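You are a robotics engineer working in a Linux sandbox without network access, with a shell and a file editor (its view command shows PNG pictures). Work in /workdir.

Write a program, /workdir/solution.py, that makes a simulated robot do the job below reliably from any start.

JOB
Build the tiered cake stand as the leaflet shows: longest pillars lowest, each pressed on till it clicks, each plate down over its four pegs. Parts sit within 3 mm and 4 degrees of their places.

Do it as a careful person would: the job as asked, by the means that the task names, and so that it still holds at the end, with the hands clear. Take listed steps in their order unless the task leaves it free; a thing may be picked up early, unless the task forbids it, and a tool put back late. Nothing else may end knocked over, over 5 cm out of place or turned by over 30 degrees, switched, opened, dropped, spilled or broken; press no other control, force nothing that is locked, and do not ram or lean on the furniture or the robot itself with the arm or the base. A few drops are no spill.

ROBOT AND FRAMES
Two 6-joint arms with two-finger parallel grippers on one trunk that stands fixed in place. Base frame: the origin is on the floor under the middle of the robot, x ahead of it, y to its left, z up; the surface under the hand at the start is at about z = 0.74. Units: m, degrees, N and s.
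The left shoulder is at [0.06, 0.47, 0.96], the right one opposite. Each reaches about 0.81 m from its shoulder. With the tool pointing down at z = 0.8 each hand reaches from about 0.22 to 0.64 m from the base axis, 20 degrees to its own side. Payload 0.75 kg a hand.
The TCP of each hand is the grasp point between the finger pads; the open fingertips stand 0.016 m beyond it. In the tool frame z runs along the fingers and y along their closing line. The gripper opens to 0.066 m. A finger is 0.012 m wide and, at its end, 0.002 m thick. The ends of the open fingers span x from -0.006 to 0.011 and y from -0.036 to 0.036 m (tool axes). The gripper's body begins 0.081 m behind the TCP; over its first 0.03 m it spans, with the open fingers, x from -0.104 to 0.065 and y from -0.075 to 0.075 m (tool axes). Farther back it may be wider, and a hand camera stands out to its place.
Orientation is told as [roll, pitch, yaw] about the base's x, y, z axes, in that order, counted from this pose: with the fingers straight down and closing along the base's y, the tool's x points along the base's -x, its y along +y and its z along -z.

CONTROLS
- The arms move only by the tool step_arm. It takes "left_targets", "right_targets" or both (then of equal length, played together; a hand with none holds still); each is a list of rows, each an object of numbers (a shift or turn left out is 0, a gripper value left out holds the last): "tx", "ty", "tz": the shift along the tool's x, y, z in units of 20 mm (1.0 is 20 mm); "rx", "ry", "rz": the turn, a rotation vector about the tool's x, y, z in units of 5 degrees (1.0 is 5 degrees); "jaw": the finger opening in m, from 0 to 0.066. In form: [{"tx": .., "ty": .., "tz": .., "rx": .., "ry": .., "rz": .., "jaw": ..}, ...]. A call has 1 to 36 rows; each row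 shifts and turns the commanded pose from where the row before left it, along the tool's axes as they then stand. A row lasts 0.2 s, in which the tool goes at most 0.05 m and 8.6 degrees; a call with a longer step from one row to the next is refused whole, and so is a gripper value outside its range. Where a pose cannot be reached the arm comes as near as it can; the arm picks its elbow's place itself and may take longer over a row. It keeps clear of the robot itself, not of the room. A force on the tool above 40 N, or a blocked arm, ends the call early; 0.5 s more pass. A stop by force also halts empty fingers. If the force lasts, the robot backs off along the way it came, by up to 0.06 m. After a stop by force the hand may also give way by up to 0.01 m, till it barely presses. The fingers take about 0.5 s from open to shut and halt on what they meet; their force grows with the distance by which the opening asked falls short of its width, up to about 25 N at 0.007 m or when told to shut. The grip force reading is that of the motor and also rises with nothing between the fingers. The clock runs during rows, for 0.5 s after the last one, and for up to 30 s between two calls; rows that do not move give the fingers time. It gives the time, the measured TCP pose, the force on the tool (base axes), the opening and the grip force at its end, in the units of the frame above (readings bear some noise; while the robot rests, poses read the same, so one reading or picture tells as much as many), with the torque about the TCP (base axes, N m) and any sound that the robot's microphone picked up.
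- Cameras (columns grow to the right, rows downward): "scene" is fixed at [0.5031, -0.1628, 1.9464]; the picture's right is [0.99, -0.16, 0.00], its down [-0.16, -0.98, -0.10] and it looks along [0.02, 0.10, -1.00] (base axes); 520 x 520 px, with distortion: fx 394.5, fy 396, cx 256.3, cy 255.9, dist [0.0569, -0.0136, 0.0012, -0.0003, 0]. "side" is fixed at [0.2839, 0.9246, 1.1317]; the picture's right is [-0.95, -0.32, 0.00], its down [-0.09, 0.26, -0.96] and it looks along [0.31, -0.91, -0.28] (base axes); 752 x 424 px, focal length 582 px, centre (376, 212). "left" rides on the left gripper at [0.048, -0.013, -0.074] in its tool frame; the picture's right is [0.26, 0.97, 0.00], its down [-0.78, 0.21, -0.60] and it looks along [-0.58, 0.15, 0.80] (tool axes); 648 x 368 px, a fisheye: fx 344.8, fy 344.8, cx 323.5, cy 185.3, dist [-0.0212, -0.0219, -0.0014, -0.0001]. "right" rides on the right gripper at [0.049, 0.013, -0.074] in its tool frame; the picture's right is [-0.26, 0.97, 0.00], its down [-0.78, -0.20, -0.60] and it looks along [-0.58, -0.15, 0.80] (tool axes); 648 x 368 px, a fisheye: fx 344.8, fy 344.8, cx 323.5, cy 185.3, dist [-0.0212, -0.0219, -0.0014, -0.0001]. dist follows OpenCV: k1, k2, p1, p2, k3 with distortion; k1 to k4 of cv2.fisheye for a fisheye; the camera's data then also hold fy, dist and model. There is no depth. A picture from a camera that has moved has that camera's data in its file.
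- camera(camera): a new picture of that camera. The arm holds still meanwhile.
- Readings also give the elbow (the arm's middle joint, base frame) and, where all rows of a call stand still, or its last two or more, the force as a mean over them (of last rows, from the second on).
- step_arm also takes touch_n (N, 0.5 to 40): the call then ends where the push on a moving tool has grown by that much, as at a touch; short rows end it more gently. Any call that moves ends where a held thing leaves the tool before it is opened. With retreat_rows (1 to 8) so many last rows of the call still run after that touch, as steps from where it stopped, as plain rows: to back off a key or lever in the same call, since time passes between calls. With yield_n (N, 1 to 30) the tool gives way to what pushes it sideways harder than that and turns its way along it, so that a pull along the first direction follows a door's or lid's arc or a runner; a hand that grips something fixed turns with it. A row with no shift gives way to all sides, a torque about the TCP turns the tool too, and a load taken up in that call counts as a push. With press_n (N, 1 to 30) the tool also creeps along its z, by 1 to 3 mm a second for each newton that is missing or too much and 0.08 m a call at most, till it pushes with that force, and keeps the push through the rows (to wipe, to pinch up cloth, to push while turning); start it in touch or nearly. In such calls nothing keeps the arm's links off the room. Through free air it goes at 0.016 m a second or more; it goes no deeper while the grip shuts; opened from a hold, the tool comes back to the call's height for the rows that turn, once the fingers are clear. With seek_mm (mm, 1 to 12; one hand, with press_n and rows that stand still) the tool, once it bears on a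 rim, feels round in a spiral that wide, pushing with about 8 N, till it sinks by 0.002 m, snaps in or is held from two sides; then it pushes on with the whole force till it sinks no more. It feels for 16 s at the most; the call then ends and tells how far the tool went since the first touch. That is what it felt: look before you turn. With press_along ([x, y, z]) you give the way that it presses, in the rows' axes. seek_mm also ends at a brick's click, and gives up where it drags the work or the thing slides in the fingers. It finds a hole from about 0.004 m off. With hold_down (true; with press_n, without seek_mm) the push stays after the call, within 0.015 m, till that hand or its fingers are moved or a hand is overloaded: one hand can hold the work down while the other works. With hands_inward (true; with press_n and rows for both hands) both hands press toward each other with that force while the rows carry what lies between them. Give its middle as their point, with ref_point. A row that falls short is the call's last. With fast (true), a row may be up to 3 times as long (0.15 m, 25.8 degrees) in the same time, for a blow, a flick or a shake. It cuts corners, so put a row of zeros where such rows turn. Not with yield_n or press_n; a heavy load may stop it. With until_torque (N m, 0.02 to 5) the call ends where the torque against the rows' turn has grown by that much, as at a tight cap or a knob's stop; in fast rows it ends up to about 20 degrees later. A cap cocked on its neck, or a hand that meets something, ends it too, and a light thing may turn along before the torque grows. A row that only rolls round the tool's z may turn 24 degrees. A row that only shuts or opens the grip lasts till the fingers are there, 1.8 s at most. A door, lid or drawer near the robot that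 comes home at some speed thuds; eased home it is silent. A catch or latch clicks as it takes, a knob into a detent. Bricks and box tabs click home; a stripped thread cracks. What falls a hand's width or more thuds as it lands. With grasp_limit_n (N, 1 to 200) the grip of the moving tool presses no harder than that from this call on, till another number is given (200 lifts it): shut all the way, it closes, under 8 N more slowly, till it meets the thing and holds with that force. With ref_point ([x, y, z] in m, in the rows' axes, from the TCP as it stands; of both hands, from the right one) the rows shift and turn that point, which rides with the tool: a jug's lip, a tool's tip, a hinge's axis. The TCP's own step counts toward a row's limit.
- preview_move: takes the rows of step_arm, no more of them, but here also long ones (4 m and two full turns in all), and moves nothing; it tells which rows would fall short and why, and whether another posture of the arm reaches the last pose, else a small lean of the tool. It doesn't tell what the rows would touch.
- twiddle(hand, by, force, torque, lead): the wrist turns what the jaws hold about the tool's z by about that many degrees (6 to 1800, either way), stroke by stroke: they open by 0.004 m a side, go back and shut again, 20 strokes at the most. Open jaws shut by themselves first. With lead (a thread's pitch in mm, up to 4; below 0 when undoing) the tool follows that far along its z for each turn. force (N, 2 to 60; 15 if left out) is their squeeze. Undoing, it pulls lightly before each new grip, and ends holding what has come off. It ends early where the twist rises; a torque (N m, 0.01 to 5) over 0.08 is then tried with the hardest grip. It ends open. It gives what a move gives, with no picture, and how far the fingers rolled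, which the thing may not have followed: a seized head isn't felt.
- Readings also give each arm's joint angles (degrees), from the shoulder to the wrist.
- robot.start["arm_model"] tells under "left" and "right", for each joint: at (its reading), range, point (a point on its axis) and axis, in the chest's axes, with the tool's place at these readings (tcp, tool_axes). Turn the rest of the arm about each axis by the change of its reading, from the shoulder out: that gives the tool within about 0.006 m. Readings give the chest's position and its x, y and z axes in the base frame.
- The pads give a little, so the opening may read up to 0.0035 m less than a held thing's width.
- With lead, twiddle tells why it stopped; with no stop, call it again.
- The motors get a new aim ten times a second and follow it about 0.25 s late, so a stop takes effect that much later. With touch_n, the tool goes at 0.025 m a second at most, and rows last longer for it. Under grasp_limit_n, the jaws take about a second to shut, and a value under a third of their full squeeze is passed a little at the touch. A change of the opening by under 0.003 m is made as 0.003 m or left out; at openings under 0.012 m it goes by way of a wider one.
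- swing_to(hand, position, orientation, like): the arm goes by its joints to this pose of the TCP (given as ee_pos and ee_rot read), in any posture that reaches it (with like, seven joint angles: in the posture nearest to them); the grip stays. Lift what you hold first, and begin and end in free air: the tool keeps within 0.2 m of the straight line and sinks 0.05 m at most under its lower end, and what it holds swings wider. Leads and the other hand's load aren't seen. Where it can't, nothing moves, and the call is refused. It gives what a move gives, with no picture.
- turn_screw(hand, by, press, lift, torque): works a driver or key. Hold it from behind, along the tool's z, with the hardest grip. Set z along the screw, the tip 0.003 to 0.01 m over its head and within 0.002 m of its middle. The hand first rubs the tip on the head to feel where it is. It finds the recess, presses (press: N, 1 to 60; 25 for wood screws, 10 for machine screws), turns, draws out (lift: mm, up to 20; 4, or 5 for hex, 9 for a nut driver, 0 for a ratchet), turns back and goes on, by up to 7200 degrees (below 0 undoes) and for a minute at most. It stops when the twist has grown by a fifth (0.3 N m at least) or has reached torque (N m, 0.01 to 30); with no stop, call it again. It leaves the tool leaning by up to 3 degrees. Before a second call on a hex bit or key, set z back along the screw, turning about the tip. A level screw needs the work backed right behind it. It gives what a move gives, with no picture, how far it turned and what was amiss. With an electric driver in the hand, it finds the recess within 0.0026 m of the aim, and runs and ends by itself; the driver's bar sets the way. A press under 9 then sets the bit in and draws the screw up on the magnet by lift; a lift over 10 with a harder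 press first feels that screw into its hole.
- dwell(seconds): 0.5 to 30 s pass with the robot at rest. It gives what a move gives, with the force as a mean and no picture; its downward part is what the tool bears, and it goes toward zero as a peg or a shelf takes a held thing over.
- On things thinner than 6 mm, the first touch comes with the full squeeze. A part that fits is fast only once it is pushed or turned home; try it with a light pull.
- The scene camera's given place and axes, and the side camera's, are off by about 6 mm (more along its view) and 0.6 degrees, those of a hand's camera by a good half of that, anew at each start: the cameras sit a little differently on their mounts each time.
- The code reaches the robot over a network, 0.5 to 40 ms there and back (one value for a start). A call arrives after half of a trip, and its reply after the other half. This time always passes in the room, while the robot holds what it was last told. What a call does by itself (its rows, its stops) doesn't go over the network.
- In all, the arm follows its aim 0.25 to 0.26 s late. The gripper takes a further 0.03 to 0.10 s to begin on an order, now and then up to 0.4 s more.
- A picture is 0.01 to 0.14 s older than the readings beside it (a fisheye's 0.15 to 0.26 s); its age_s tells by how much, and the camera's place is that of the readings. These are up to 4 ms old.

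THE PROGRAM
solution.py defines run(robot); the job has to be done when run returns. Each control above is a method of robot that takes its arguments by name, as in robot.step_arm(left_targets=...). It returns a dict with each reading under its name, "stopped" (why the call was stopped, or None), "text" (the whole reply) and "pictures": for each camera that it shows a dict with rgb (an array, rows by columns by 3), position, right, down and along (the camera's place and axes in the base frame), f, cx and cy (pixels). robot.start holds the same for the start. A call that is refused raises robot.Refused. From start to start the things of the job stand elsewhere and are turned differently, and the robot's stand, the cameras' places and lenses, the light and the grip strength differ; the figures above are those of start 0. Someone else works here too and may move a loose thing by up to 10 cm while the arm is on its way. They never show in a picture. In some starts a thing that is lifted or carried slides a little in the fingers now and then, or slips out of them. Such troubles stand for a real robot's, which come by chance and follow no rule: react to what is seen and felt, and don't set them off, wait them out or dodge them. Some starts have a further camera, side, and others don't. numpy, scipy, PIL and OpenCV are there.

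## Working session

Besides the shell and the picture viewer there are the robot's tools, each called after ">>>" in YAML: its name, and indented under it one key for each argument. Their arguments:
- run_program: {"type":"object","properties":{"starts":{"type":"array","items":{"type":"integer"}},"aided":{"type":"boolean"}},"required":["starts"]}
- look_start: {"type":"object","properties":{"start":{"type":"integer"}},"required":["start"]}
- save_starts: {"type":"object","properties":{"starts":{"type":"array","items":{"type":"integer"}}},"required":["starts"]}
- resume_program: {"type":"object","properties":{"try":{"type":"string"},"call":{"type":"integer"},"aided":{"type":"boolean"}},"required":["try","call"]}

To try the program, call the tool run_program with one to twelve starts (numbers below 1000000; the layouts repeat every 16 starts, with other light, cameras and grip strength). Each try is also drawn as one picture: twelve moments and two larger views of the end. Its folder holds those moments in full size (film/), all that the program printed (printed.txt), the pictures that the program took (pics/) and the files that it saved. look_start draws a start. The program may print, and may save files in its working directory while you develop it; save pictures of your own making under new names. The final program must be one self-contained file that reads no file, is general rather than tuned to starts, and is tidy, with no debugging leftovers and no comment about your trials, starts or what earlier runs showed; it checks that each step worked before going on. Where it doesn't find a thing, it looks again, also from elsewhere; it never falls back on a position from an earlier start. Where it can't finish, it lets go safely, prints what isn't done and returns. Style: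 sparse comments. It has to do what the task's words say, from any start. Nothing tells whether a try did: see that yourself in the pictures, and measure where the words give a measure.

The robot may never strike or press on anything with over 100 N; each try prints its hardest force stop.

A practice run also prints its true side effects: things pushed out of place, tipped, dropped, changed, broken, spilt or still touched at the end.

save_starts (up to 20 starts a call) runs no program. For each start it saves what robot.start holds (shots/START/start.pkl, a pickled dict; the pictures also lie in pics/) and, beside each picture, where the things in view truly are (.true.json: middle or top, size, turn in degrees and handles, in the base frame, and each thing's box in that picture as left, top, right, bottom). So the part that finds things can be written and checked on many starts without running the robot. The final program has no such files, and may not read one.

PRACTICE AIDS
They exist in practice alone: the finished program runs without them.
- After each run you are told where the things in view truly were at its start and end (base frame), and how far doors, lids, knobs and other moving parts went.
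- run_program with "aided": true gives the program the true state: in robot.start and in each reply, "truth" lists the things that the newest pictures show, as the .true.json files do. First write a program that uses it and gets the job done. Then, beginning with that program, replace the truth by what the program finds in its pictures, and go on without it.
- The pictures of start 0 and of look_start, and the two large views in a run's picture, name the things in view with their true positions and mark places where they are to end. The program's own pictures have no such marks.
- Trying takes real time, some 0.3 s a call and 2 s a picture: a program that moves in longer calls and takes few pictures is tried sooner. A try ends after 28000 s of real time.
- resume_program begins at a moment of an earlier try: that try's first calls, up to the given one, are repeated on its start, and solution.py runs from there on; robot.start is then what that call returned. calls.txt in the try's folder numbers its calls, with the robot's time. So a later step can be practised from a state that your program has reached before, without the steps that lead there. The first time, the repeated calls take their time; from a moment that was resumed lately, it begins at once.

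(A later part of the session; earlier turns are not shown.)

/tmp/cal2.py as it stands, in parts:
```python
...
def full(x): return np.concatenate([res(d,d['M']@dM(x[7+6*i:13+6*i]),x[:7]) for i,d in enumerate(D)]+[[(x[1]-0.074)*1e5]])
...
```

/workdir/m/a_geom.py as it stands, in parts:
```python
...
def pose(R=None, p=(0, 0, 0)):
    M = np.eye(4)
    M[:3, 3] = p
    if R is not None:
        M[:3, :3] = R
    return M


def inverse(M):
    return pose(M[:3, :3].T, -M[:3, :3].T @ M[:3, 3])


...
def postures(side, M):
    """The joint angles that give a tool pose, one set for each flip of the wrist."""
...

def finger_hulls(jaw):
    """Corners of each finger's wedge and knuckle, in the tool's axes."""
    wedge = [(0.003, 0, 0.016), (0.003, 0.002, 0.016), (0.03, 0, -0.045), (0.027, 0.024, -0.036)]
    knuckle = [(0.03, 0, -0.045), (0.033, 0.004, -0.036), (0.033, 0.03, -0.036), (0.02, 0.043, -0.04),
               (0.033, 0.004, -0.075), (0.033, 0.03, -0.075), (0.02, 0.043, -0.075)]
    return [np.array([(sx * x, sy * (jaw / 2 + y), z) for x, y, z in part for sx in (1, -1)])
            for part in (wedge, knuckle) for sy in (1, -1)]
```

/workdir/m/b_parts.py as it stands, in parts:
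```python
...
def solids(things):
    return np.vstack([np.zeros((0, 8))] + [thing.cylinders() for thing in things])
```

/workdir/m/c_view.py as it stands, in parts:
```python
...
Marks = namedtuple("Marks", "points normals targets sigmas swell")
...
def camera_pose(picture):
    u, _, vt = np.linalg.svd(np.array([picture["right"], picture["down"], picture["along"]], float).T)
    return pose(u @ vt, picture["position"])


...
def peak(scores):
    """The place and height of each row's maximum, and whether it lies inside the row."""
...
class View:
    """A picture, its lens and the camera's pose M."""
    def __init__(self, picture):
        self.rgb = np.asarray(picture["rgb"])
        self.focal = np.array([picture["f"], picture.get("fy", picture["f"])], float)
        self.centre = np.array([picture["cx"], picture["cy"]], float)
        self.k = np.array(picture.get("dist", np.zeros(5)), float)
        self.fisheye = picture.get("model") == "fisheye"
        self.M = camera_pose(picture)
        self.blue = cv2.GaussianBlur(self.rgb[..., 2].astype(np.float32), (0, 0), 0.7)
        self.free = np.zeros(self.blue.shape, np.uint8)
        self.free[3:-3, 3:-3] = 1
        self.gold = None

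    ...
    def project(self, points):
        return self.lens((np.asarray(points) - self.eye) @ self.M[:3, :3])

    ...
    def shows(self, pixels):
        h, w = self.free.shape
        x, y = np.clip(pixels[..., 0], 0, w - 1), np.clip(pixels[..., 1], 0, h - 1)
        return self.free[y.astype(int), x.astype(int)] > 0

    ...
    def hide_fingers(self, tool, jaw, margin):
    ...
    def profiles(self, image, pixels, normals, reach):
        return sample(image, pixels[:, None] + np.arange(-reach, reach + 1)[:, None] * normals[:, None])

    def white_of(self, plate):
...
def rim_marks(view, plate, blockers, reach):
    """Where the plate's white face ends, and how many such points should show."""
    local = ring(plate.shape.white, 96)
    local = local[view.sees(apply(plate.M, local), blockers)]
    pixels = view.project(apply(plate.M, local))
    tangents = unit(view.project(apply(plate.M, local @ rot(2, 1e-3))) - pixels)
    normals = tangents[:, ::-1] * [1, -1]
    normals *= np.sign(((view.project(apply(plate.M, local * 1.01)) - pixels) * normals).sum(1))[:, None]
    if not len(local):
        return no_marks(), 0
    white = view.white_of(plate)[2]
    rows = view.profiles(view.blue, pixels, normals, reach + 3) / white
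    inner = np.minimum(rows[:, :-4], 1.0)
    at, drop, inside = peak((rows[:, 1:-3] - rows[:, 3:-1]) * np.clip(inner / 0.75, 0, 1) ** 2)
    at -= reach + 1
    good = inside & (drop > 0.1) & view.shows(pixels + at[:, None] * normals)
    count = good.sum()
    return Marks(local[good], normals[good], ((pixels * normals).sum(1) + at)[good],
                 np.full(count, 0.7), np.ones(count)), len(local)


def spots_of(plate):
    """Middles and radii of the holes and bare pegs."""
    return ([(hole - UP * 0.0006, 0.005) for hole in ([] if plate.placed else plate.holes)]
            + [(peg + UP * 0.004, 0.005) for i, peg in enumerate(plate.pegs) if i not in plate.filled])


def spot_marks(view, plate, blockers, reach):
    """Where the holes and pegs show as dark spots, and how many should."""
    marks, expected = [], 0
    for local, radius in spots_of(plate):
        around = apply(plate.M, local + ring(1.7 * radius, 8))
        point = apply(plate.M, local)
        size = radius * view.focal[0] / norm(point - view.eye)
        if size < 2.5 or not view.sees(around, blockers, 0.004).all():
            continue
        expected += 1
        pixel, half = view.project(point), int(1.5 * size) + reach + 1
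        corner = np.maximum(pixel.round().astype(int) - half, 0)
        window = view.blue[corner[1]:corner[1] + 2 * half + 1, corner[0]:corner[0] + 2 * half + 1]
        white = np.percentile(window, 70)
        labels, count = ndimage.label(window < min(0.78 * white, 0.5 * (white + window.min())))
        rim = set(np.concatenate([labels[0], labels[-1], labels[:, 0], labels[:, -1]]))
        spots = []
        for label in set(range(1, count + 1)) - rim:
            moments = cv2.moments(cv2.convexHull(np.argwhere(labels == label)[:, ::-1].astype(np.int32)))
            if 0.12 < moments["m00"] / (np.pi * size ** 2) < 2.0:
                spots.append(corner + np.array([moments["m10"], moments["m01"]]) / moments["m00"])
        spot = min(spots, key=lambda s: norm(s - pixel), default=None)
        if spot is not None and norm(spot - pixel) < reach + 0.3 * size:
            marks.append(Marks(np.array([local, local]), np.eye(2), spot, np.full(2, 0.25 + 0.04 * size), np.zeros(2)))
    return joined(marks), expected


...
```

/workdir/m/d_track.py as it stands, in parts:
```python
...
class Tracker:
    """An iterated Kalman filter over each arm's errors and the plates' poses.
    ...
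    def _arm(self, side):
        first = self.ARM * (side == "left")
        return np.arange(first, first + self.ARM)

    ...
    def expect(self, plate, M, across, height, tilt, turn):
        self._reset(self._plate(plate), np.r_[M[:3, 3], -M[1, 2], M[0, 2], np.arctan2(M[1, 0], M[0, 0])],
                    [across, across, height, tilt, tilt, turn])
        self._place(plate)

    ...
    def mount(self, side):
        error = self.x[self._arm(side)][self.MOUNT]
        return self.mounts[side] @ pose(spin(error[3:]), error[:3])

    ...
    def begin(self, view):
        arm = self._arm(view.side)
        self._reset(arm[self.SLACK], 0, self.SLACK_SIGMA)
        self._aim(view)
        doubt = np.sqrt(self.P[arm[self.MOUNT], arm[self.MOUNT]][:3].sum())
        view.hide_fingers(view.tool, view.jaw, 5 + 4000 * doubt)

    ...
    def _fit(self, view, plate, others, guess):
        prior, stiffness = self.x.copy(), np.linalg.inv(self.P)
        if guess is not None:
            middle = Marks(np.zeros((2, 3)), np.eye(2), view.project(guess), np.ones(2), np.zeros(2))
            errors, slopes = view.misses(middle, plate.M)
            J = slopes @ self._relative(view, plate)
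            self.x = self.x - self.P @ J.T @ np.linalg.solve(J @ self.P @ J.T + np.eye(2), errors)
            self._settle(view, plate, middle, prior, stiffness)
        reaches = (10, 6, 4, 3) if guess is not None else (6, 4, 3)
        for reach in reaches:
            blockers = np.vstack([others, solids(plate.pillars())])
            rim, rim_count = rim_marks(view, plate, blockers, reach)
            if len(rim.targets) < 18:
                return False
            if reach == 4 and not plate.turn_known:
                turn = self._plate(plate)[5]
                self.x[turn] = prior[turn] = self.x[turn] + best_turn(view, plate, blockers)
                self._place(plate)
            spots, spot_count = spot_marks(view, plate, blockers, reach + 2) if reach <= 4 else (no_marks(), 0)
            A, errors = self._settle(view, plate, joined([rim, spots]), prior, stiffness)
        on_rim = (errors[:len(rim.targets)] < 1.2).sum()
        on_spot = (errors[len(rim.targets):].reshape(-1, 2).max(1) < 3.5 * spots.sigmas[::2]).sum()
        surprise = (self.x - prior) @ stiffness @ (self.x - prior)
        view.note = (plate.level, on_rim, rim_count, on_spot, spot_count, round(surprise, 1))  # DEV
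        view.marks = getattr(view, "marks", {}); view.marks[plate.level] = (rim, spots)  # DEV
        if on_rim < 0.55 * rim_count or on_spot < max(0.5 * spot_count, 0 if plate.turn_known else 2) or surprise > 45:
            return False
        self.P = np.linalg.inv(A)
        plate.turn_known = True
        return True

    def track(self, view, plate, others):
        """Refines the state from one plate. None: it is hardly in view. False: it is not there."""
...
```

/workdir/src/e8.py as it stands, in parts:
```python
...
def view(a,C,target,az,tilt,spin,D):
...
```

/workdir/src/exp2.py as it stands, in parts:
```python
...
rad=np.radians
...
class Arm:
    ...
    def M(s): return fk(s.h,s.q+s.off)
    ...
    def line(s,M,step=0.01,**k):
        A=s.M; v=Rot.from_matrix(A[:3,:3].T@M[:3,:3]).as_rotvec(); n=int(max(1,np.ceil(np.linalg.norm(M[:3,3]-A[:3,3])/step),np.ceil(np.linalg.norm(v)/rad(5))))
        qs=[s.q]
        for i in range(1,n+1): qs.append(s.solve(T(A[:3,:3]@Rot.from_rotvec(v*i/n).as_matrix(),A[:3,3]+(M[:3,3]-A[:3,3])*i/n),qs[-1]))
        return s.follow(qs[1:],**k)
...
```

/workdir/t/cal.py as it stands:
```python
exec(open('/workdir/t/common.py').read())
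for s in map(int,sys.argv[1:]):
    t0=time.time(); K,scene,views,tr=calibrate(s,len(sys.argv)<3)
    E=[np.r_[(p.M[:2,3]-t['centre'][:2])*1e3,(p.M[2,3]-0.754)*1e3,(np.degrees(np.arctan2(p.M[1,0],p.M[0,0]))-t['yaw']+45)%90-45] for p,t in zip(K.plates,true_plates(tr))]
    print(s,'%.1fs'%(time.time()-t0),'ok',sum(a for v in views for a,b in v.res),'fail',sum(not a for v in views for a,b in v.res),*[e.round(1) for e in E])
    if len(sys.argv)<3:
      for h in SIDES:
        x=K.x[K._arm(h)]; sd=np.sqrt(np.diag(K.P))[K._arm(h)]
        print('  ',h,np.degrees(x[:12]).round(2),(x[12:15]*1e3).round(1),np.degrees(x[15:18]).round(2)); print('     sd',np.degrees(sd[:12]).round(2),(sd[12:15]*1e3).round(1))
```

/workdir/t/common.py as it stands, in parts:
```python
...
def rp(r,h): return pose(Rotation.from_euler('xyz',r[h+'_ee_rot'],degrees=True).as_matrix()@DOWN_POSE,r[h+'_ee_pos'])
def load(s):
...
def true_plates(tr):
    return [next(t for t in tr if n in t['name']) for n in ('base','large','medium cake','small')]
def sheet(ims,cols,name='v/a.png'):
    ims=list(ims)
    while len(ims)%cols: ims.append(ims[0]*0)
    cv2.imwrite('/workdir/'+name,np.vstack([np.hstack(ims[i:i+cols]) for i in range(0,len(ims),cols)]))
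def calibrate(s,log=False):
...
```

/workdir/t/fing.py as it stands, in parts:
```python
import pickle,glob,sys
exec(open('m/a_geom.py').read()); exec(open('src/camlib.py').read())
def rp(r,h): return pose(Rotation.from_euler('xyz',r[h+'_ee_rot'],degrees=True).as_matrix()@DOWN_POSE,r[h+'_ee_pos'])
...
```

View /workdir/v/a.png

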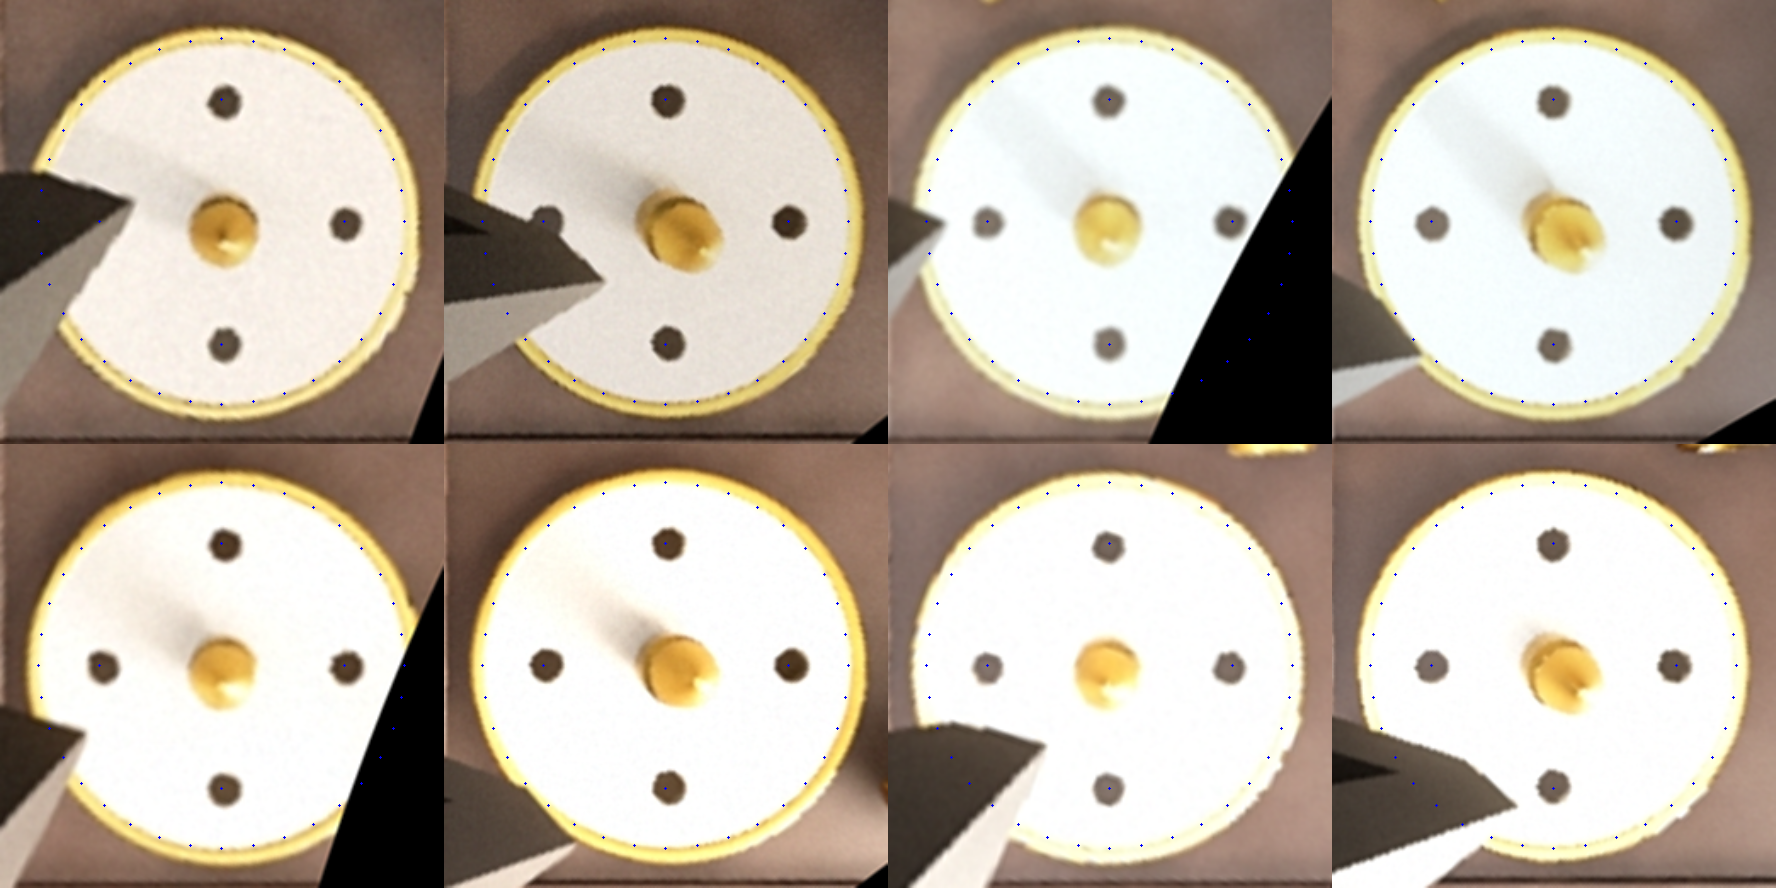

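```bash
cd /workdir; python3 - <<'EOF'
s=open('m/c_view.py').read()
old=s[s.index("    white = view.white_of(plate)[2]\n"):s.index("    count = good.sum()\n    return Marks(local[good]")]
new='''    white = view.white_of(plate)
    red, blue = (view.profiles(image, pixels, normals, reach + 3) / white[c] for image, c in ((view.red, 0), (view.blue, 2)))
    bright = np.clip(blue[:, :-4] / 0.75, 0, 1) ** 2
    drop = blue[:, 1:-3] - blue[:, 3:-1]
    gilding = (drop - 0.9 * (red[:, 1:-3] - red[:, 3:-1])) * bright
    rough = gilding.argmax(1)[:, None]
    apart = np.abs(np.arange(drop.shape[1]) - rough)
    at, _, inside = peak(drop - 0.5 * np.maximum(apart - 1, 0))
    inside &= np.abs(at - rough[:, 0]) < 1.4
    at -= reach + 1
    good = inside & (gilding.max(1) > 0.04) & view.shows(pixels + at[:, None] * normals)
'''
s=s.replace(old,new)
s=s.replace("self.blue = cv2.GaussianBlur(self.rgb[..., 2].astype(np.float32), (0, 0), 0.7)","self.red, self.blue = (cv2.GaussianBlur(self.rgb[..., c].astype(np.float32), (0, 0), 0.7) for c in (0, 2))")
s=s.replace('hole - UP * 0.0006,','hole - UP * 0.0004,').replace('peg + UP * 0.004,','peg + UP * 0.0039,')
open('m/c_view.py','w').write(s)
EOF
python3 t/geo.py; python3 t/cal.py $(seq 16 31)
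```

```text
0 31 rim r,z hole r,z peg r,z [-0.08  0.    0.    0.    0.    0.16] mad [np.float64(0.15), np.float64(0.26)]
1 33 rim r,z hole r,z peg r,z [-0.01 -0.   -0.    0.33  0.08  0.2 ] mad [np.float64(0.14), np.float64(0.43), np.float64(0.22)]
2 42 rim r,z hole r,z peg r,z [-0.07  0.    0.   -0.03  0.   -0.08] mad [np.float64(0.15), np.float64(0.48), np.float64(0.23)]
3 36 rim r,z hole r,z peg r,z [ 0.   -0.   -0.22  1.32  0.    0.  ] mad [np.float64(0.3), np.float64(0.83)]
16 2.7s ok 26 fail 4 [0.4 2.3 5.1 0.4] [ 1.4  3.1  0.3 -0.1] [ 0.3  1.7 -0.7 -0. ] [-5.9 -2.4  3.1  0. ]
17 2.7s ok 30 fail 1 [ 0.2 -1.1  3.2 -0.6] [-0.2 -2.2 -2.2 -0.2] [ 1.1 -1.9 -1.3  0.2] [ 0.8 -2.1 -0.   0. ]
18 2.7s ok 28 fail 4 [-1.  -2.6  3.8 -0.5] [-2.6 -3.6 -1.9 -0.3] [-0.3 -2.7 -0.3 -0.2] [-0.6 -1.5 -0.   0.1]
19 2.7s ok 27 fail 3 [8.9 3.2 4.7 0.1] [10.6  4.  -0.1  0.5] [7.3 3.8 0.1 0.7] [ 7.8  3.5 -0.7  1.1]
20 2.8s ok 28 fail 4 [-1.2  2.5  4.   0.6] [ 0.5  1.9 -0.7  0.4] [-2.6  3.  -1.4  0.3] [-3.6  2.4 -0.6  0.7]
21 2.8s ok 25 fail 6 [ 6.4 -1.6  4.3 -0.5] [ 5.6 -2.  -0.3  0.3] [ 6.5 -1.3 -0.2 -0.5] [ 6.3  1.  -1.3 -0.4]
22 2.8s ok 25 fail 4 [ 2.8 -0.7  4.8 -0.3] [ 2.6 -1.3  0.4  0.2] [ 2.8 -1.  -1.4  0.4] [ 2.9 -0.6  0.3  0.4]
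23 3.4s ok 27 fail 4 [-2.9 -3.6  5.  -0.5] [-3.7 -3.  -0.2 -0.1] [-3.4 -3.7 -0.3  0.5] [-3.8 -3.1 -1.2  0.5]
24 3.4s ok 28 fail 4 [ 1.  -1.8  4.4 -0.1] [-0.  -3.3 -0.9 -0.3] [ 3.8 -3.3 -1.6 -0.5] [ 3.4 -1.9 -1.5 -0.5]
25 2.9s ok 34 fail 3 [-1.9  0.4  4.8  0.8] [ 0.   1.6 -0.7  0.6] [-3.4  1.  -0.3  0.7] [-4.4  0.3 -0.6  0.8]
26 4.3s ok 33 fail 2 [-3.7 -1.3  4.2  0.3] [-2.6  0.4 -0.   0.3] [-4.7 -0.1 -0.3  0.3] [-5.8 -1.1 -0.4  0.2]
27 2.9s ok 34 fail 1 [ 0.6 -3.1  4.5 -0.3] [-1.5 -3.3  0.3  0. ] [ 2.4 -4.  -0.5 -0.6] [ 3.1 -2.5 -0.3 -0.6]
28 3.0s ok 32 fail 5 [ 2.2  2.9  4.3 -0.1] [ 3.5  2.6 -0.   0.2] [ 0.9  2.6 -1.1  0.3] [ 1.5  2.6 -0.8  0.5]
29 2.8s ok 33 fail 2 [ 4.5  1.2  5.7 -0.2] [ 4.2  2.2  0.9 -0.4] [ 3.8  0.7 -0.7  0.3] [ 2.3  0.9 -0.9  0.6]
30 3.5s ok 34 fail 2 [1.7 2.1 3.7 0.5] [ 3.5  2.2 -1.   0.1] [-0.3  3.4 -1.  -0. ] [-1.   2.7 -0.7 -0.1]
31 3.1s ok 36 fail 4 [-0.4  1.8  5.   0. ] [ 2.3  2.1 -0.2  0.6] [-2.6  2.4 -0.5  0.1] [-3.3  1.7  0.   0.3]
```

```bash
cd /workdir; cat > t/fails.py <<'EOF'
exec(open('/workdir/t/common.py').read())
for s in range(16,32):
    K,scene,views,tr=calibrate(s)
    print(s,[(v.tag,)+tuple(int(x) for x in (b or ())) for v in views for a,b in v.res if not a], 'max surprise',max(b[-1] for v in views for a,b in v.res if a))
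EOF
python3 t/fails.py; python3 t/cal.py 16
```

```text
16 [('right2', 1, 61, 68, 3, 7, 1), ('left0',), ('left1', 3, 24, 69, 1, 3, 2), ('left8', 3, 64, 78, 3, 3, 60)] max surprise 11.6
17 [('left0',)] max surprise 40.7
18 [('right5', 2, 83, 89, 3, 8, 2), ('right6', 3, 45, 49, 1, 2, 1), ('left0', 3, 29, 41, 0, 1, 2), ('left2', 3, 47, 74, 1, 3, 10)] max surprise 7.5
19 [('right6', 0, 66, 67, 1, 3, 8), ('left1', 3, 77, 84, 1, 4, 11), ('left2', 3, 66, 96, 1, 4, 27)] max surprise 18.8
20 [('right6', 3, 50, 55, 1, 2, 0), ('left0', 3, 36, 36, 1, 1, 0), ('left1', 3, 75, 75, 1, 2, 2), ('left2', 3, 61, 92, 1, 4, 20)] max surprise 11.5
21 [('right6', 3, 43, 48, 1, 2, 1), ('left0',), ('left1', 3, 29, 68, 2, 3, 0), ('left2', 3, 61, 86, 1, 4, 14), ('left5', 1, 58, 59, 2, 5, 2), ('left8', 3, 45, 75, 0, 3, 11)] max surprise 7.7
22 [('right6', 3, 52, 57, 1, 2, 1), ('left0',), ('left1', 3, 36, 77, 2, 3, 1), ('left8', 3, 40, 81, 0, 3, 11)] max surprise 24.4
23 [('right6', 3, 41, 49, 1, 2, 1), ('left0', 3, 41, 41, 1, 1, 2), ('left1', 3, 29, 66, 0, 2, 1), ('left2', 3, 63, 82, 1, 4, 7)] max surprise 9.1
24 [('right6', 3, 12, 96, 0, 4, 4), ('left0', 3, 34, 35, 1, 1, 0), ('left1', 3, 73, 73, 1, 3, 2), ('left2', 3, 61, 87, 1, 4, 21)] max surprise 4.7
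25 [('right6', 3, 49, 54, 1, 2, 0), ('left1', 3, 66, 66, 0, 2, 4), ('left2', 3, 48, 77, 0, 3, 15)] max surprise 7.6
26 [('left1', 3, 53, 71, 0, 2, 15), ('left2', 3, 52, 81, 3, 4, 49)] max surprise 15.9
27 [('left1', 3, 72, 75, 1, 3, 12)] max surprise 38.2
28 [('right6', 3, 50, 54, 1, 2, 0), ('left1', 3, 34, 77, 2, 3, 0), ('left7', 3, 24, 43, 0, 1, 14), ('left8', 3, 38, 82, 1, 4, 14), ('left9', 3, 28, 79, 4, 4, 3)] max surprise 31.9
29 [('left1', 3, 68, 69, 1, 2, 9), ('left8', 3, 47, 83, 0, 3, 11)] max surprise 32.0
30 [('left1', 3, 68, 68, 0, 2, 9), ('left2', 3, 55, 84, 0, 4, 11)] max surprise 15.1
31 [('right2', 1, 61, 68, 3, 7, 1), ('right6', 3, 32, 33, 1, 1, 0), ('left0',), ('left1', 3, 72, 72, 1, 3, 3)] max surprise 34.9
base [(0.94, array([0.012, 0.005])), (0.27, array([0.364, 0.289])), (0.26, array([0.456, 0.337]))]
large plate [(0.86, array([0.011, 0.009])), (0.34, array([0.303, 0.557])), (0.33, array([-0.031,  0.321]))]
medium plate [(0.94, array([0.011, 0.003])), (0.37, array([-0.053, -0.569])), (0.37, array([-0.027, -0.541]))]
small plate [(0.96, array([0.013, 0.005])), (0.44, array([ 0.205, -0.079])), (0.41, array([ 0.153, -0.081]))]
right0 [(1, 1.0, 76.0, 76.0, 7.0, 7.0, 2.1)] [ 0.  0. -0.]
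right1 [(1, 1.0, 61.0, 71.0, 7.0, 7.0, 0.4)] [-0. -0. -0.]
right2 [(0, 1.0, 61.0, 68.0, 3.0, 7.0, 1.3)] [0. 0. 0.]
right3 [(1, 0.0, 71.0, 71.0, 4.0, 4.0, 1.4), (1, 1.0, 66.0, 68.0, 5.0, 5.0, 5.9)] [-0.1  0.   0.1]
right4 [] [0. 0. 0.]
right5 [(1, 0.0, 59.0, 60.0, 4.0, 4.0, 6.9), (1, 2.0, 47.0, 58.0, 3.0, 5.0, 2.1), (1, 1.0, 30.0, 30.0, 2.0, 2.0, 1.7)] [ 0.2  0.  -0.1]
right6 [(1, 0.0, 56.0, 56.0, 4.0, 4.0, 4.8), (1, 2.0, 87.0, 96.0, 7.0, 8.0, 6.7)] [-0.1 -0.2  0.3]
right7 [(1, 1.0, 70.0, 70.0, 6.0, 6.0, 0.9), (1, 0.0, 31.0, 32.0, 0.0, 0.0, 7.3)] [ 0.2  0.5 -0.4]
right8 [(1, 1.0, 37.0, 37.0, 3.0, 3.0, 1.2), (1, 0.0, 57.0, 57.0, 3.0, 3.0, 5.1)] [-0.1 -0.2  0.4]
left0 [(1, 2.0, 96.0, 96.0, 8.0, 8.0, 4.0), (0,)] [ 0. -0.  0.]
left1 [(0, 3.0, 24.0, 69.0, 1.0, 3.0, 2.8), (1, 2.0, 96.0, 96.0, 8.0, 8.0, 4.2)] [-0.  -0.1 -0.1]
left2 [(1, 2.0, 96.0, 96.0, 7.0, 8.0, 2.7), (1, 3.0, 56.0, 96.0, 2.0, 4.0, 11.6)] [-0.1 -0.  -0.1]
left3 [(1, 0.0, 96.0, 96.0, 3.0, 4.0, 2.7), (1, 2.0, 84.0, 86.0, 8.0, 8.0, 8.2)] [-0.1 -0.   0. ]
left5 [(1, 0.0, 64.0, 65.0, 3.0, 3.0, 2.4), (1, 1.0, 61.0, 61.0, 3.0, 6.0, 3.6)] [-0.2  0.4  0.2]
left6 [(1, 0.0, 62.0, 62.0, 4.0, 4.0, 2.7), (1, 1.0, 83.0, 83.0, 8.0, 8.0, 1.1)] [-0.   0.2  0.2]
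left7 [(1, 2.0, 74.0, 75.0, 8.0, 8.0, 2.4)] [-0.  -0.  -0.1]
left8 [(0, 3.0, 64.0, 78.0, 3.0, 3.0, 60.2), (1, 2.0, 31.0, 31.0, 0.0, 0.0, 0.3), (1, 0.0, 48.0, 48.0, 2.0, 2.0, 0.9)] [-0.1 -0.1  0.1]
16 2.6s ok 26 fail 4 [0.4 2.3 5.1 0.4] [ 1.4  3.1  0.3 -0.1] [ 0.3  1.7 -0.7 -0. ] [-5.9 -2.4  3.1  0. ]
   right [-0.65  0.05 -0.35  2.57  0.17  1.    0.   -0.02  0.02  0.13 -0.11 -0.  ] [3.2 0.3 6.2] [0.23 0.22 0.01]
     sd [0.12 0.38 0.47 0.1  0.15 0.51 0.   0.03 0.13 0.26 0.28 0.  ] [0.6 0.6 0.9]
   left [ 0.29  0.49 -0.27 -1.17  0.29  1.32  0.   -0.06  0.01  0.08  0.03  0.  ] [-4.3  1.  -0.3] [-0.18 -0.3  -0.06]
     sd [0.11 0.4  0.51 0.09 0.15 0.51 0.   0.03 0.13 0.25 0.28 0.  ] [0.6 0.6 0.9]
```

```bash
cd /workdir; python3 - <<'EOF'
s=open('m/c_view.py').read()
old=s[s.index("    drop = blue[:, 1:-3] - blue[:, 3:-1]\n"):s.index("def spots_of")]
new='''    drop, dimming = blue[:, 1:-3] - blue[:, 3:-1], red[:, 1:-3] - red[:, 3:-1]
    gilding = (drop - 0.9 * dimming) * bright
    rows, rough = np.arange(len(local)), gilding.argmax(1)
    at, _, inside = peak(drop - 0.5 * np.maximum(np.abs(np.arange(drop.shape[1]) - rough[:, None]) - 1, 0))
    good = inside & (np.abs(at - rough) < 1.4) & (gilding[rows, rough] > 0.04)
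    at -= reach + 1
    good &= view.shows(pixels + at[:, None] * normals)
    # In glare the gilding fades, and the edge found may be the outer one.
    clear = (dimming[rows, rough] < 0.55 * drop[rows, rough]) & (gilding[rows, rough] > 0.12)
    sigmas = np.where(clear, 0.8, 0.004 * view.focal[0] / norm(plate.M[:3, 3] - view.eye) + 1)
    return Marks(local[good], normals[good], ((pixels * normals).sum(1) + at)[good], sigmas[good],
                 np.ones(good.sum())), len(local)


'''
s=s.replace(old,new)
s=s.replace("np.full(2, 0.25 + 0.04 * size)","np.full(2, 0.3 + 0.04 * size)")
open('m/c_view.py','w').write(s)
s=open('m/d_track.py').read()
s=s.replace("on_rim = (errors[:len(rim.targets)] < 1.2).sum()","on_rim = (errors[:len(rim.targets)] < 0.5 + rim.sigmas).sum()")
s=s.replace("(10, 6, 4, 3) if guess is not None else (6, 4, 3)","(10, 6, 5, 4) if guess is not None else (6, 5, 4)").replace("if reach == 4 and","if reach == 5 and").replace("if reach <= 4 else","if reach <= 5 else")
s=s.replace("if on_rim < 0.55 * rim_count or on_spot < max(0.5 * spot_count, 0 if plate.turn_known else 2) or surprise > 45:","""found = on_rim / rim_count + (on_spot + 0.5) / (spot_count + 1)
        if found < 1.15 or surprise > 40 or (on_spot < 2 and not plate.turn_known):""")
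open('m/d_track.py','w').write(s)
EOF
python3 t/fails.py; python3 t/cal.py $(seq 16 31)
```

```text
16 [('left0',)] max surprise 18.6
17 [('left0', 3, 27, 27, 0, 0, 0)] max surprise 11.9
18 [('right6', 3, 45, 49, 1, 1, 0), ('left0', 3, 41, 41, 1, 1, 2)] max surprise 8.8
19 [] max surprise 16.1
20 [('right6', 3, 50, 55, 1, 2, 0), ('left0', 3, 36, 37, 1, 1, 0)] max surprise 14.0
21 [('right6', 3, 44, 49, 1, 2, 0), ('left0', 3, 24, 33, 0, 1, 0)] max surprise 12.8
22 [('right6', 3, 51, 56, 1, 2, 0), ('left0', 3, 23, 26, 0, 0, 0), ('left1', 3, 79, 80, 1, 3, 1)] max surprise 17.7
23 [('right6', 3, 41, 48, 1, 2, 1), ('left0', 3, 40, 41, 1, 1, 2), ('left1', 3, 66, 67, 1, 2, 3)] max surprise 15.0
24 [] max surprise 8.3
25 [('right6', 3, 50, 54, 1, 2, 0)] max surprise 12.2
26 [('left1', 3, 67, 71, 0, 2, 15), ('left2', 3, 74, 81, 4, 4, 40)] max surprise 6.4
27 [] max surprise 13.2
28 [('right6', 3, 49, 55, 1, 2, 0), ('left1', 3, 76, 80, 1, 3, 3)] max surprise 13.3
29 [('left1', 3, 37, 68, 0, 3, 0)] max surprise 8.6
30 [('right6', 3, 11, 63, 0, 3, 12), ('left0', 3, 37, 37, 1, 1, 1), ('left1', 3, 65, 68, 0, 2, 6)] max surprise 8.8
31 [('right6', 3, 32, 32, 0, 1, 0), ('left0',), ('left1', 3, 72, 72, 1, 3, 4)] max surprise 20.2
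16 2.6s ok 28 fail 1 [-0.4  0.5  5.   0.3] [ 0.   1.4  0.6 -0.3] [-0.2  0.1 -0.8 -0.2] [-2.1 -1.7  1.1  0.1]
17 2.5s ok 30 fail 1 [ 0.5 -1.5  3.6 -0.6] [-0.2 -2.5 -1.7 -0.3] [ 1.8 -2.1 -0.9  0.2] [ 1.3 -2.1  0.1  0. ]
18 2.6s ok 30 fail 2 [-1.  -2.7  4.1 -0.4] [-2.6 -3.6 -1.6 -0.3] [-0.5 -2.9 -0.3 -0.2] [-0.9 -1.5 -0.9  0.1]
19 2.6s ok 30 fail 0 [8.2 4.1 4.6 0.4] [10.8  4.6 -0.3  0.4] [5.7 4.9 0.3 0.8] [6.  3.5 0.4 1.1]
20 2.6s ok 31 fail 2 [-1.9  2.2  4.2  0.7] [-0.2  1.6 -0.5  0.4] [-3.3  2.8 -1.   0.3] [-4.6  1.7 -0.9  0.7]
21 2.6s ok 29 fail 2 [ 5.3 -0.6  4.7 -0.3] [ 5.1 -0.8 -0.4  0.4] [ 5.  -0.6  0.2 -0.5] [ 4.2 -0.3 -0.1 -0.5]
22 2.6s ok 26 fail 3 [ 2.3 -1.1  4.7 -0.3] [ 1.9 -1.8  0.4  0.2] [ 2.7 -1.4 -1.6  0.3] [ 3.2 -0.7 -0.5  0.4]
23 3.1s ok 30 fail 3 [-3.4 -3.2  5.2 -0.4] [-4.  -2.6 -0.  -0.1] [-4.2 -3.3  0.   0.6] [-4.8 -3.4 -0.5  0.6]
24 2.8s ok 31 fail 0 [ 1.1 -1.6  3.6 -0.1] [ 0.4 -2.9 -1.7 -0.3] [ 3.4 -2.5 -1.4 -0.5] [ 2.3 -1.5 -0.4 -0.5]
25 2.9s ok 36 fail 1 [-1.9  0.1  4.9  0.7] [-0.2  1.2 -0.7  0.6] [-3.5  0.8  0.3  0.7] [-4.5 -0.1 -0.9  0.8]
26 3.0s ok 33 fail 2 [-3.4 -1.7  4.4  0.1] [-2.6 -0.4 -0.2  0.2] [-3.9 -0.6 -0.4  0.2] [-4.9 -1.3 -0.2 -0.1]
27 2.8s ok 35 fail 0 [ 1.  -3.4  4.3 -0.3] [-1.2 -3.5  0.   0. ] [ 3.  -4.2 -0.8 -0.6] [ 3.4 -2.7 -1.1 -0.7]
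28 3.0s ok 35 fail 2 [ 2.   2.8  3.8 -0.1] [ 3.3  2.4 -0.5  0.2] [ 0.9  2.7 -1.6  0.3] [ 1.5  2.5 -0.6  0.3]
29 3.5s ok 34 fail 1 [ 4.3  1.1  5.3 -0.2] [ 4.   2.1  0.5 -0.4] [ 3.7  0.7 -0.8  0.3] [ 2.6  0.9 -1.3  0.4]
30 3.4s ok 33 fail 3 [1.5 2.7 4.3 0.5] [ 3.5  2.7 -0.6  0.1] [-0.6  3.5 -0.7  0. ] [-1.5  2.7 -1.1 -0.1]
31 2.9s ok 37 fail 3 [-0.6  1.6  4.8 -0. ] [ 1.9  1.7 -0.6  0.5] [-2.5  2.2 -0.6  0.1] [-3.2  1.7 -0.3  0.3]
```

```bash
cd /workdir; cat > t/fing2.py <<'EOF'
exec(open('/workdir/t/common.py').read())
from scipy.optimize import least_squares
out={}
for run,s in (('005_start9',9),('005_start14',14)):
    L=pickle.load(open('runs/%s/log.pkl'%run,'rb')); st=pickle.load(open('shots/%d/start.pkl'%s,'rb'))
    mounts={h:inverse(rp(st,h))@camera_pose(st['pictures'][h]) for h in SIDES}
    K=Tracker(mounts); tr=load(s+16)[3]
    for p,t in zip(K.plates,true_plates(tr)): K.expect(p,pose(p=t['centre'][:2]+[TABLE+(0.018 if p.level==0 else 0.0135)]),0.002,0.001,rad(0.15),1.0)
    J=[]
    for l in L:
        if l['name']!='camera': continue
        h=list(l['r']['pictures'])[0]
        if h not in SIDES: continue
        v=View(l['r']['pictures'][h]); q0=rad(l['last'][h+'_joint angles'])[[0,1,3,4,5,6]]
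        v.side=h; v.q=min(postures(h,v.M@inverse(mounts[h])),key=lambda q:np.abs(q-q0).sum()); v.jaw=l['last'][h+'_opening']; v.load=0.
        if l['tag']=='jaw': J.append(v); continue
        K.begin(v)
        for p in sorted(K.plates,key=lambda p:norm(v.project(p.M[:3,3])-[324,130])): K.track(v,p,solids([o for o in K.plates if o is not p]))
    for v in J: v.M=K.mount(v.side)
    out[s]=J
    for h in SIDES:
        x=K.x[K._arm(h)]; sd=np.sqrt(np.diag(K.P))[K._arm(h)]
        print(s,h,np.degrees(x[:12]).round(2),(K.mount(h)[:3,3]*1e3).round(1),(sd[12:15]*1e3).round(1))
pickle.dump({s:[(dict(rgb=v.rgb,f=v.focal[0],fy=v.focal[1],cx=v.centre[0],cy=v.centre[1],dist=v.k,model='fisheye',right=v.M[:3,0],down=v.M[:3,1],along=v.M[:3,2],position=v.eye),v.jaw) for v in J] for s,J in out.items()},open('/tmp/jaw.pkl','wb'))
J=out[9][:5]
pts={'tipR':(1,[(400,97),(373,103),(347,109),(310,118),(426,92)]),'tipR2':(1,[(403,126),(376,131),None,None,(429,122)]),'tipL':(-1,[(230,141),(252,134),(276,128),None,(207,147)]),
 'tipLin':(-1,[(241,166),(263,161),(287,155),None,(219,172)]),'CL':(-1,[(83,258),(97,256),(108,252),(150,240),None]),'DR':(1,[(487,180),(452,188),(400,202),(297,219),None]),'ER':(1,[None,(620,140),(562,152),(480,172),None]),'CR':(1,[(590,138),(559,152),(506,167),(440,180),None])}
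for n,(sy,P) in pts.items():
    f=lambda x:np.concatenate([v.project(x+[0,sy*v.jaw/2,0])-p for v,p in zip(J,P) if p])
    r=least_squares(f,[0.01,0,-0.01],x_scale=.01); print(n,(r.x*1e3).round(1),np.abs(r.fun).max().round(1))
EOF
python3 t/fing2.py
```

```text
9 right [ 0.32 -0.11 -0.41 -1.12  0.03  0.97  0.   -0.    0.17 -0.03 -0.08  0.  ] [ 48.   13.3 -72.1] [0.5 0.3 0.5]
9 left [-1.34 -0.06 -0.17  3.55  1.55 -1.59  0.   -0.02 -0.06  0.09 -0.02  0.  ] [ 49.3 -16.3 -69.3] [0.5 0.2 0.4]
14 right [ 0.4   0.02  0.23 -0.39 -1.44 -1.39  0.   -0.   -0.01  0.03 -0.11 -0.  ] [ 44.2  11.2 -70.7] [0.4 0.3 0.5]
14 left [-0.42  0.22 -0.05  0.63  0.2   0.62  0.   -0.02 -0.01 -0.02 -0.06  0.  ] [ 54.1 -10.2 -77.1] [0.5 0.3 0.5]
tipR [ 9.2 -0.3 14.1] 0.8
tipR2 [ 1.  -1.1 12.5] 1.2
tipL [ 7.7 -1.2 16.2] 0.6
tipLin [-1.  -0.6 14.7] 0.5
CL [ 10.8 -34.4 -28.2] 7.8
DR [ 20.2   4.  -39.9] 13.5
ER [ 29.3  22.4 -49.2] 5.5
CR [ 21.3  21.  -38.9] 5.3
```

```bash
cd /workdir; cat > t/fing3.py <<'EOF'
exec(open('/workdir/t/common.py').read())
D=pickle.load(open('/tmp/jaw.pkl','rb')); ims=[]
for s,i,sy in ((9,4,-1),(9,9,1),(14,4,-1),(14,9,1)):
    p,jaw=D[s][i]; v=View(p)
    x=np.arange(-45,45,0.2)*1e-3; z=np.arange(25,-75,-0.2)*1e-3
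    G=np.stack(np.broadcast_arrays(x[None],sy*(jaw/2-0.0007),z[:,None]),-1); px=v.project(G).astype(np.float32)
    im=cv2.remap((255*(v.rgb[...,::-1]/255.)**.5).astype(np.uint8),px[...,0],px[...,1],cv2.INTER_CUBIC)
    for a in range(-40,45,10): cv2.line(im,((a+45)*5,0),((a+45)*5,500),(0,0,255) if a==0 else (0,160,0))
    for a in range(20,-75,-10): cv2.line(im,(0,(25-a)*5),(450,(25-a)*5),(0,0,255) if a==0 else (0,160,0))
    ims.append(im)
sheet(ims,4)
EOF
python3 t/fing3.py
```

```text
(no output)
```

View /workdir/v/a.png

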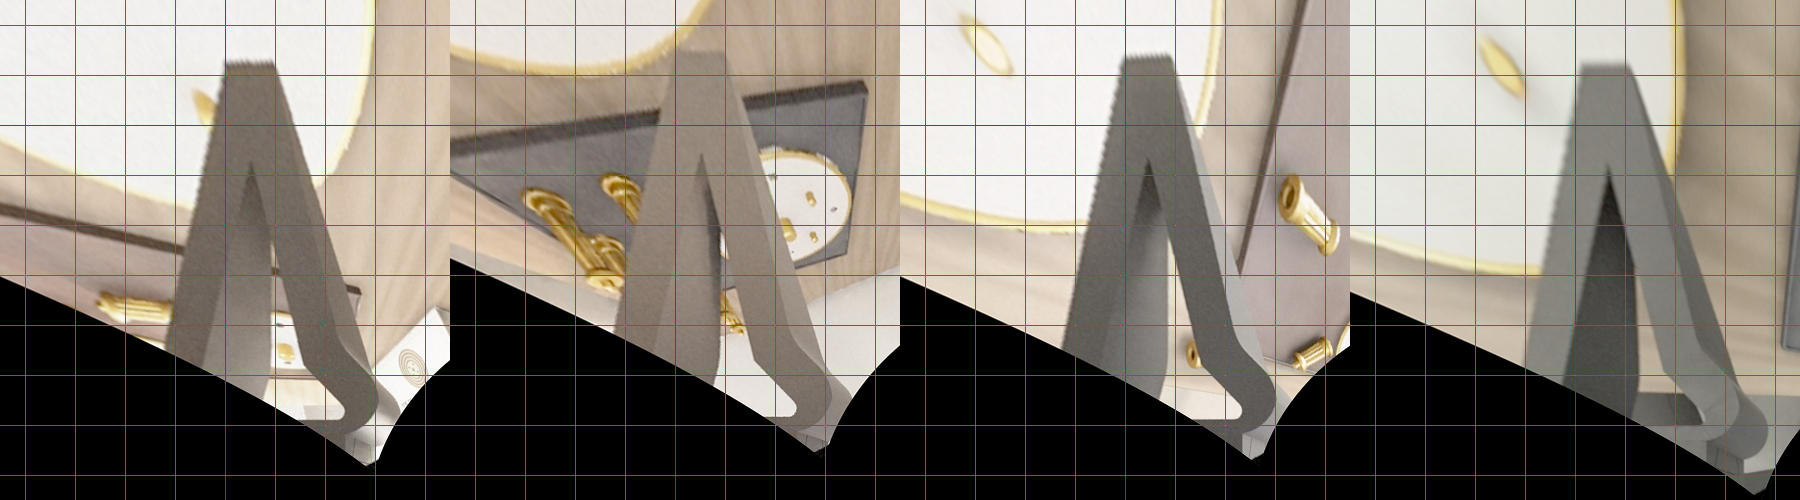

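```bash
cd /workdir; python3 - <<'EOF'
s=open('m/a_geom.py').read()
old=s[s.index("def finger_hulls"):]
new='''FINGER_X = 0.0034


def finger_hulls(jaw):
    """Corners of each finger's wedge and knuckle, in the tool's axes."""
    wedge = [(0.005, 0.002, 0.016), (0.0185, 0.023, -0.043)]
    knuckle = [(0.0185, 0.023, -0.043), (0.026, 0.024, -0.049), (0.028, 0.024, -0.057), (0.021, 0.028, -0.075)]
    return [np.array([(FINGER_X + sx * x, sy * (jaw / 2 + outer * y), z)
                      for x, y, z in part for sx in (1, -1) for outer in (0, 1)])
            for part in (wedge, knuckle) for sy in (1, -1)]
'''
open('m/a_geom.py','w').write(s.replace(old,new))
EOF
cat > t/fing4.py <<'EOF'
exec(open('/workdir/t/common.py').read())
D=pickle.load(open('/tmp/jaw.pkl','rb')); ims=[]
for s,i in ((9,4),(9,2),(9,6),(14,9),(14,1),(14,7)):
    p,jaw=D[s][i]; v=View(p); im=(255*(v.rgb[...,::-1]/255.)**.6).astype(np.uint8).copy()
    v.hide_fingers(np.eye(4),jaw,0); im[cv2.morphologyEx(v.free,cv2.MORPH_GRADIENT,np.ones((2,2)))>0]=(0,255,0); ims.append(im)
sheet(ims,2)
EOF
python3 t/fing4.py
```

```text
(no output)
```

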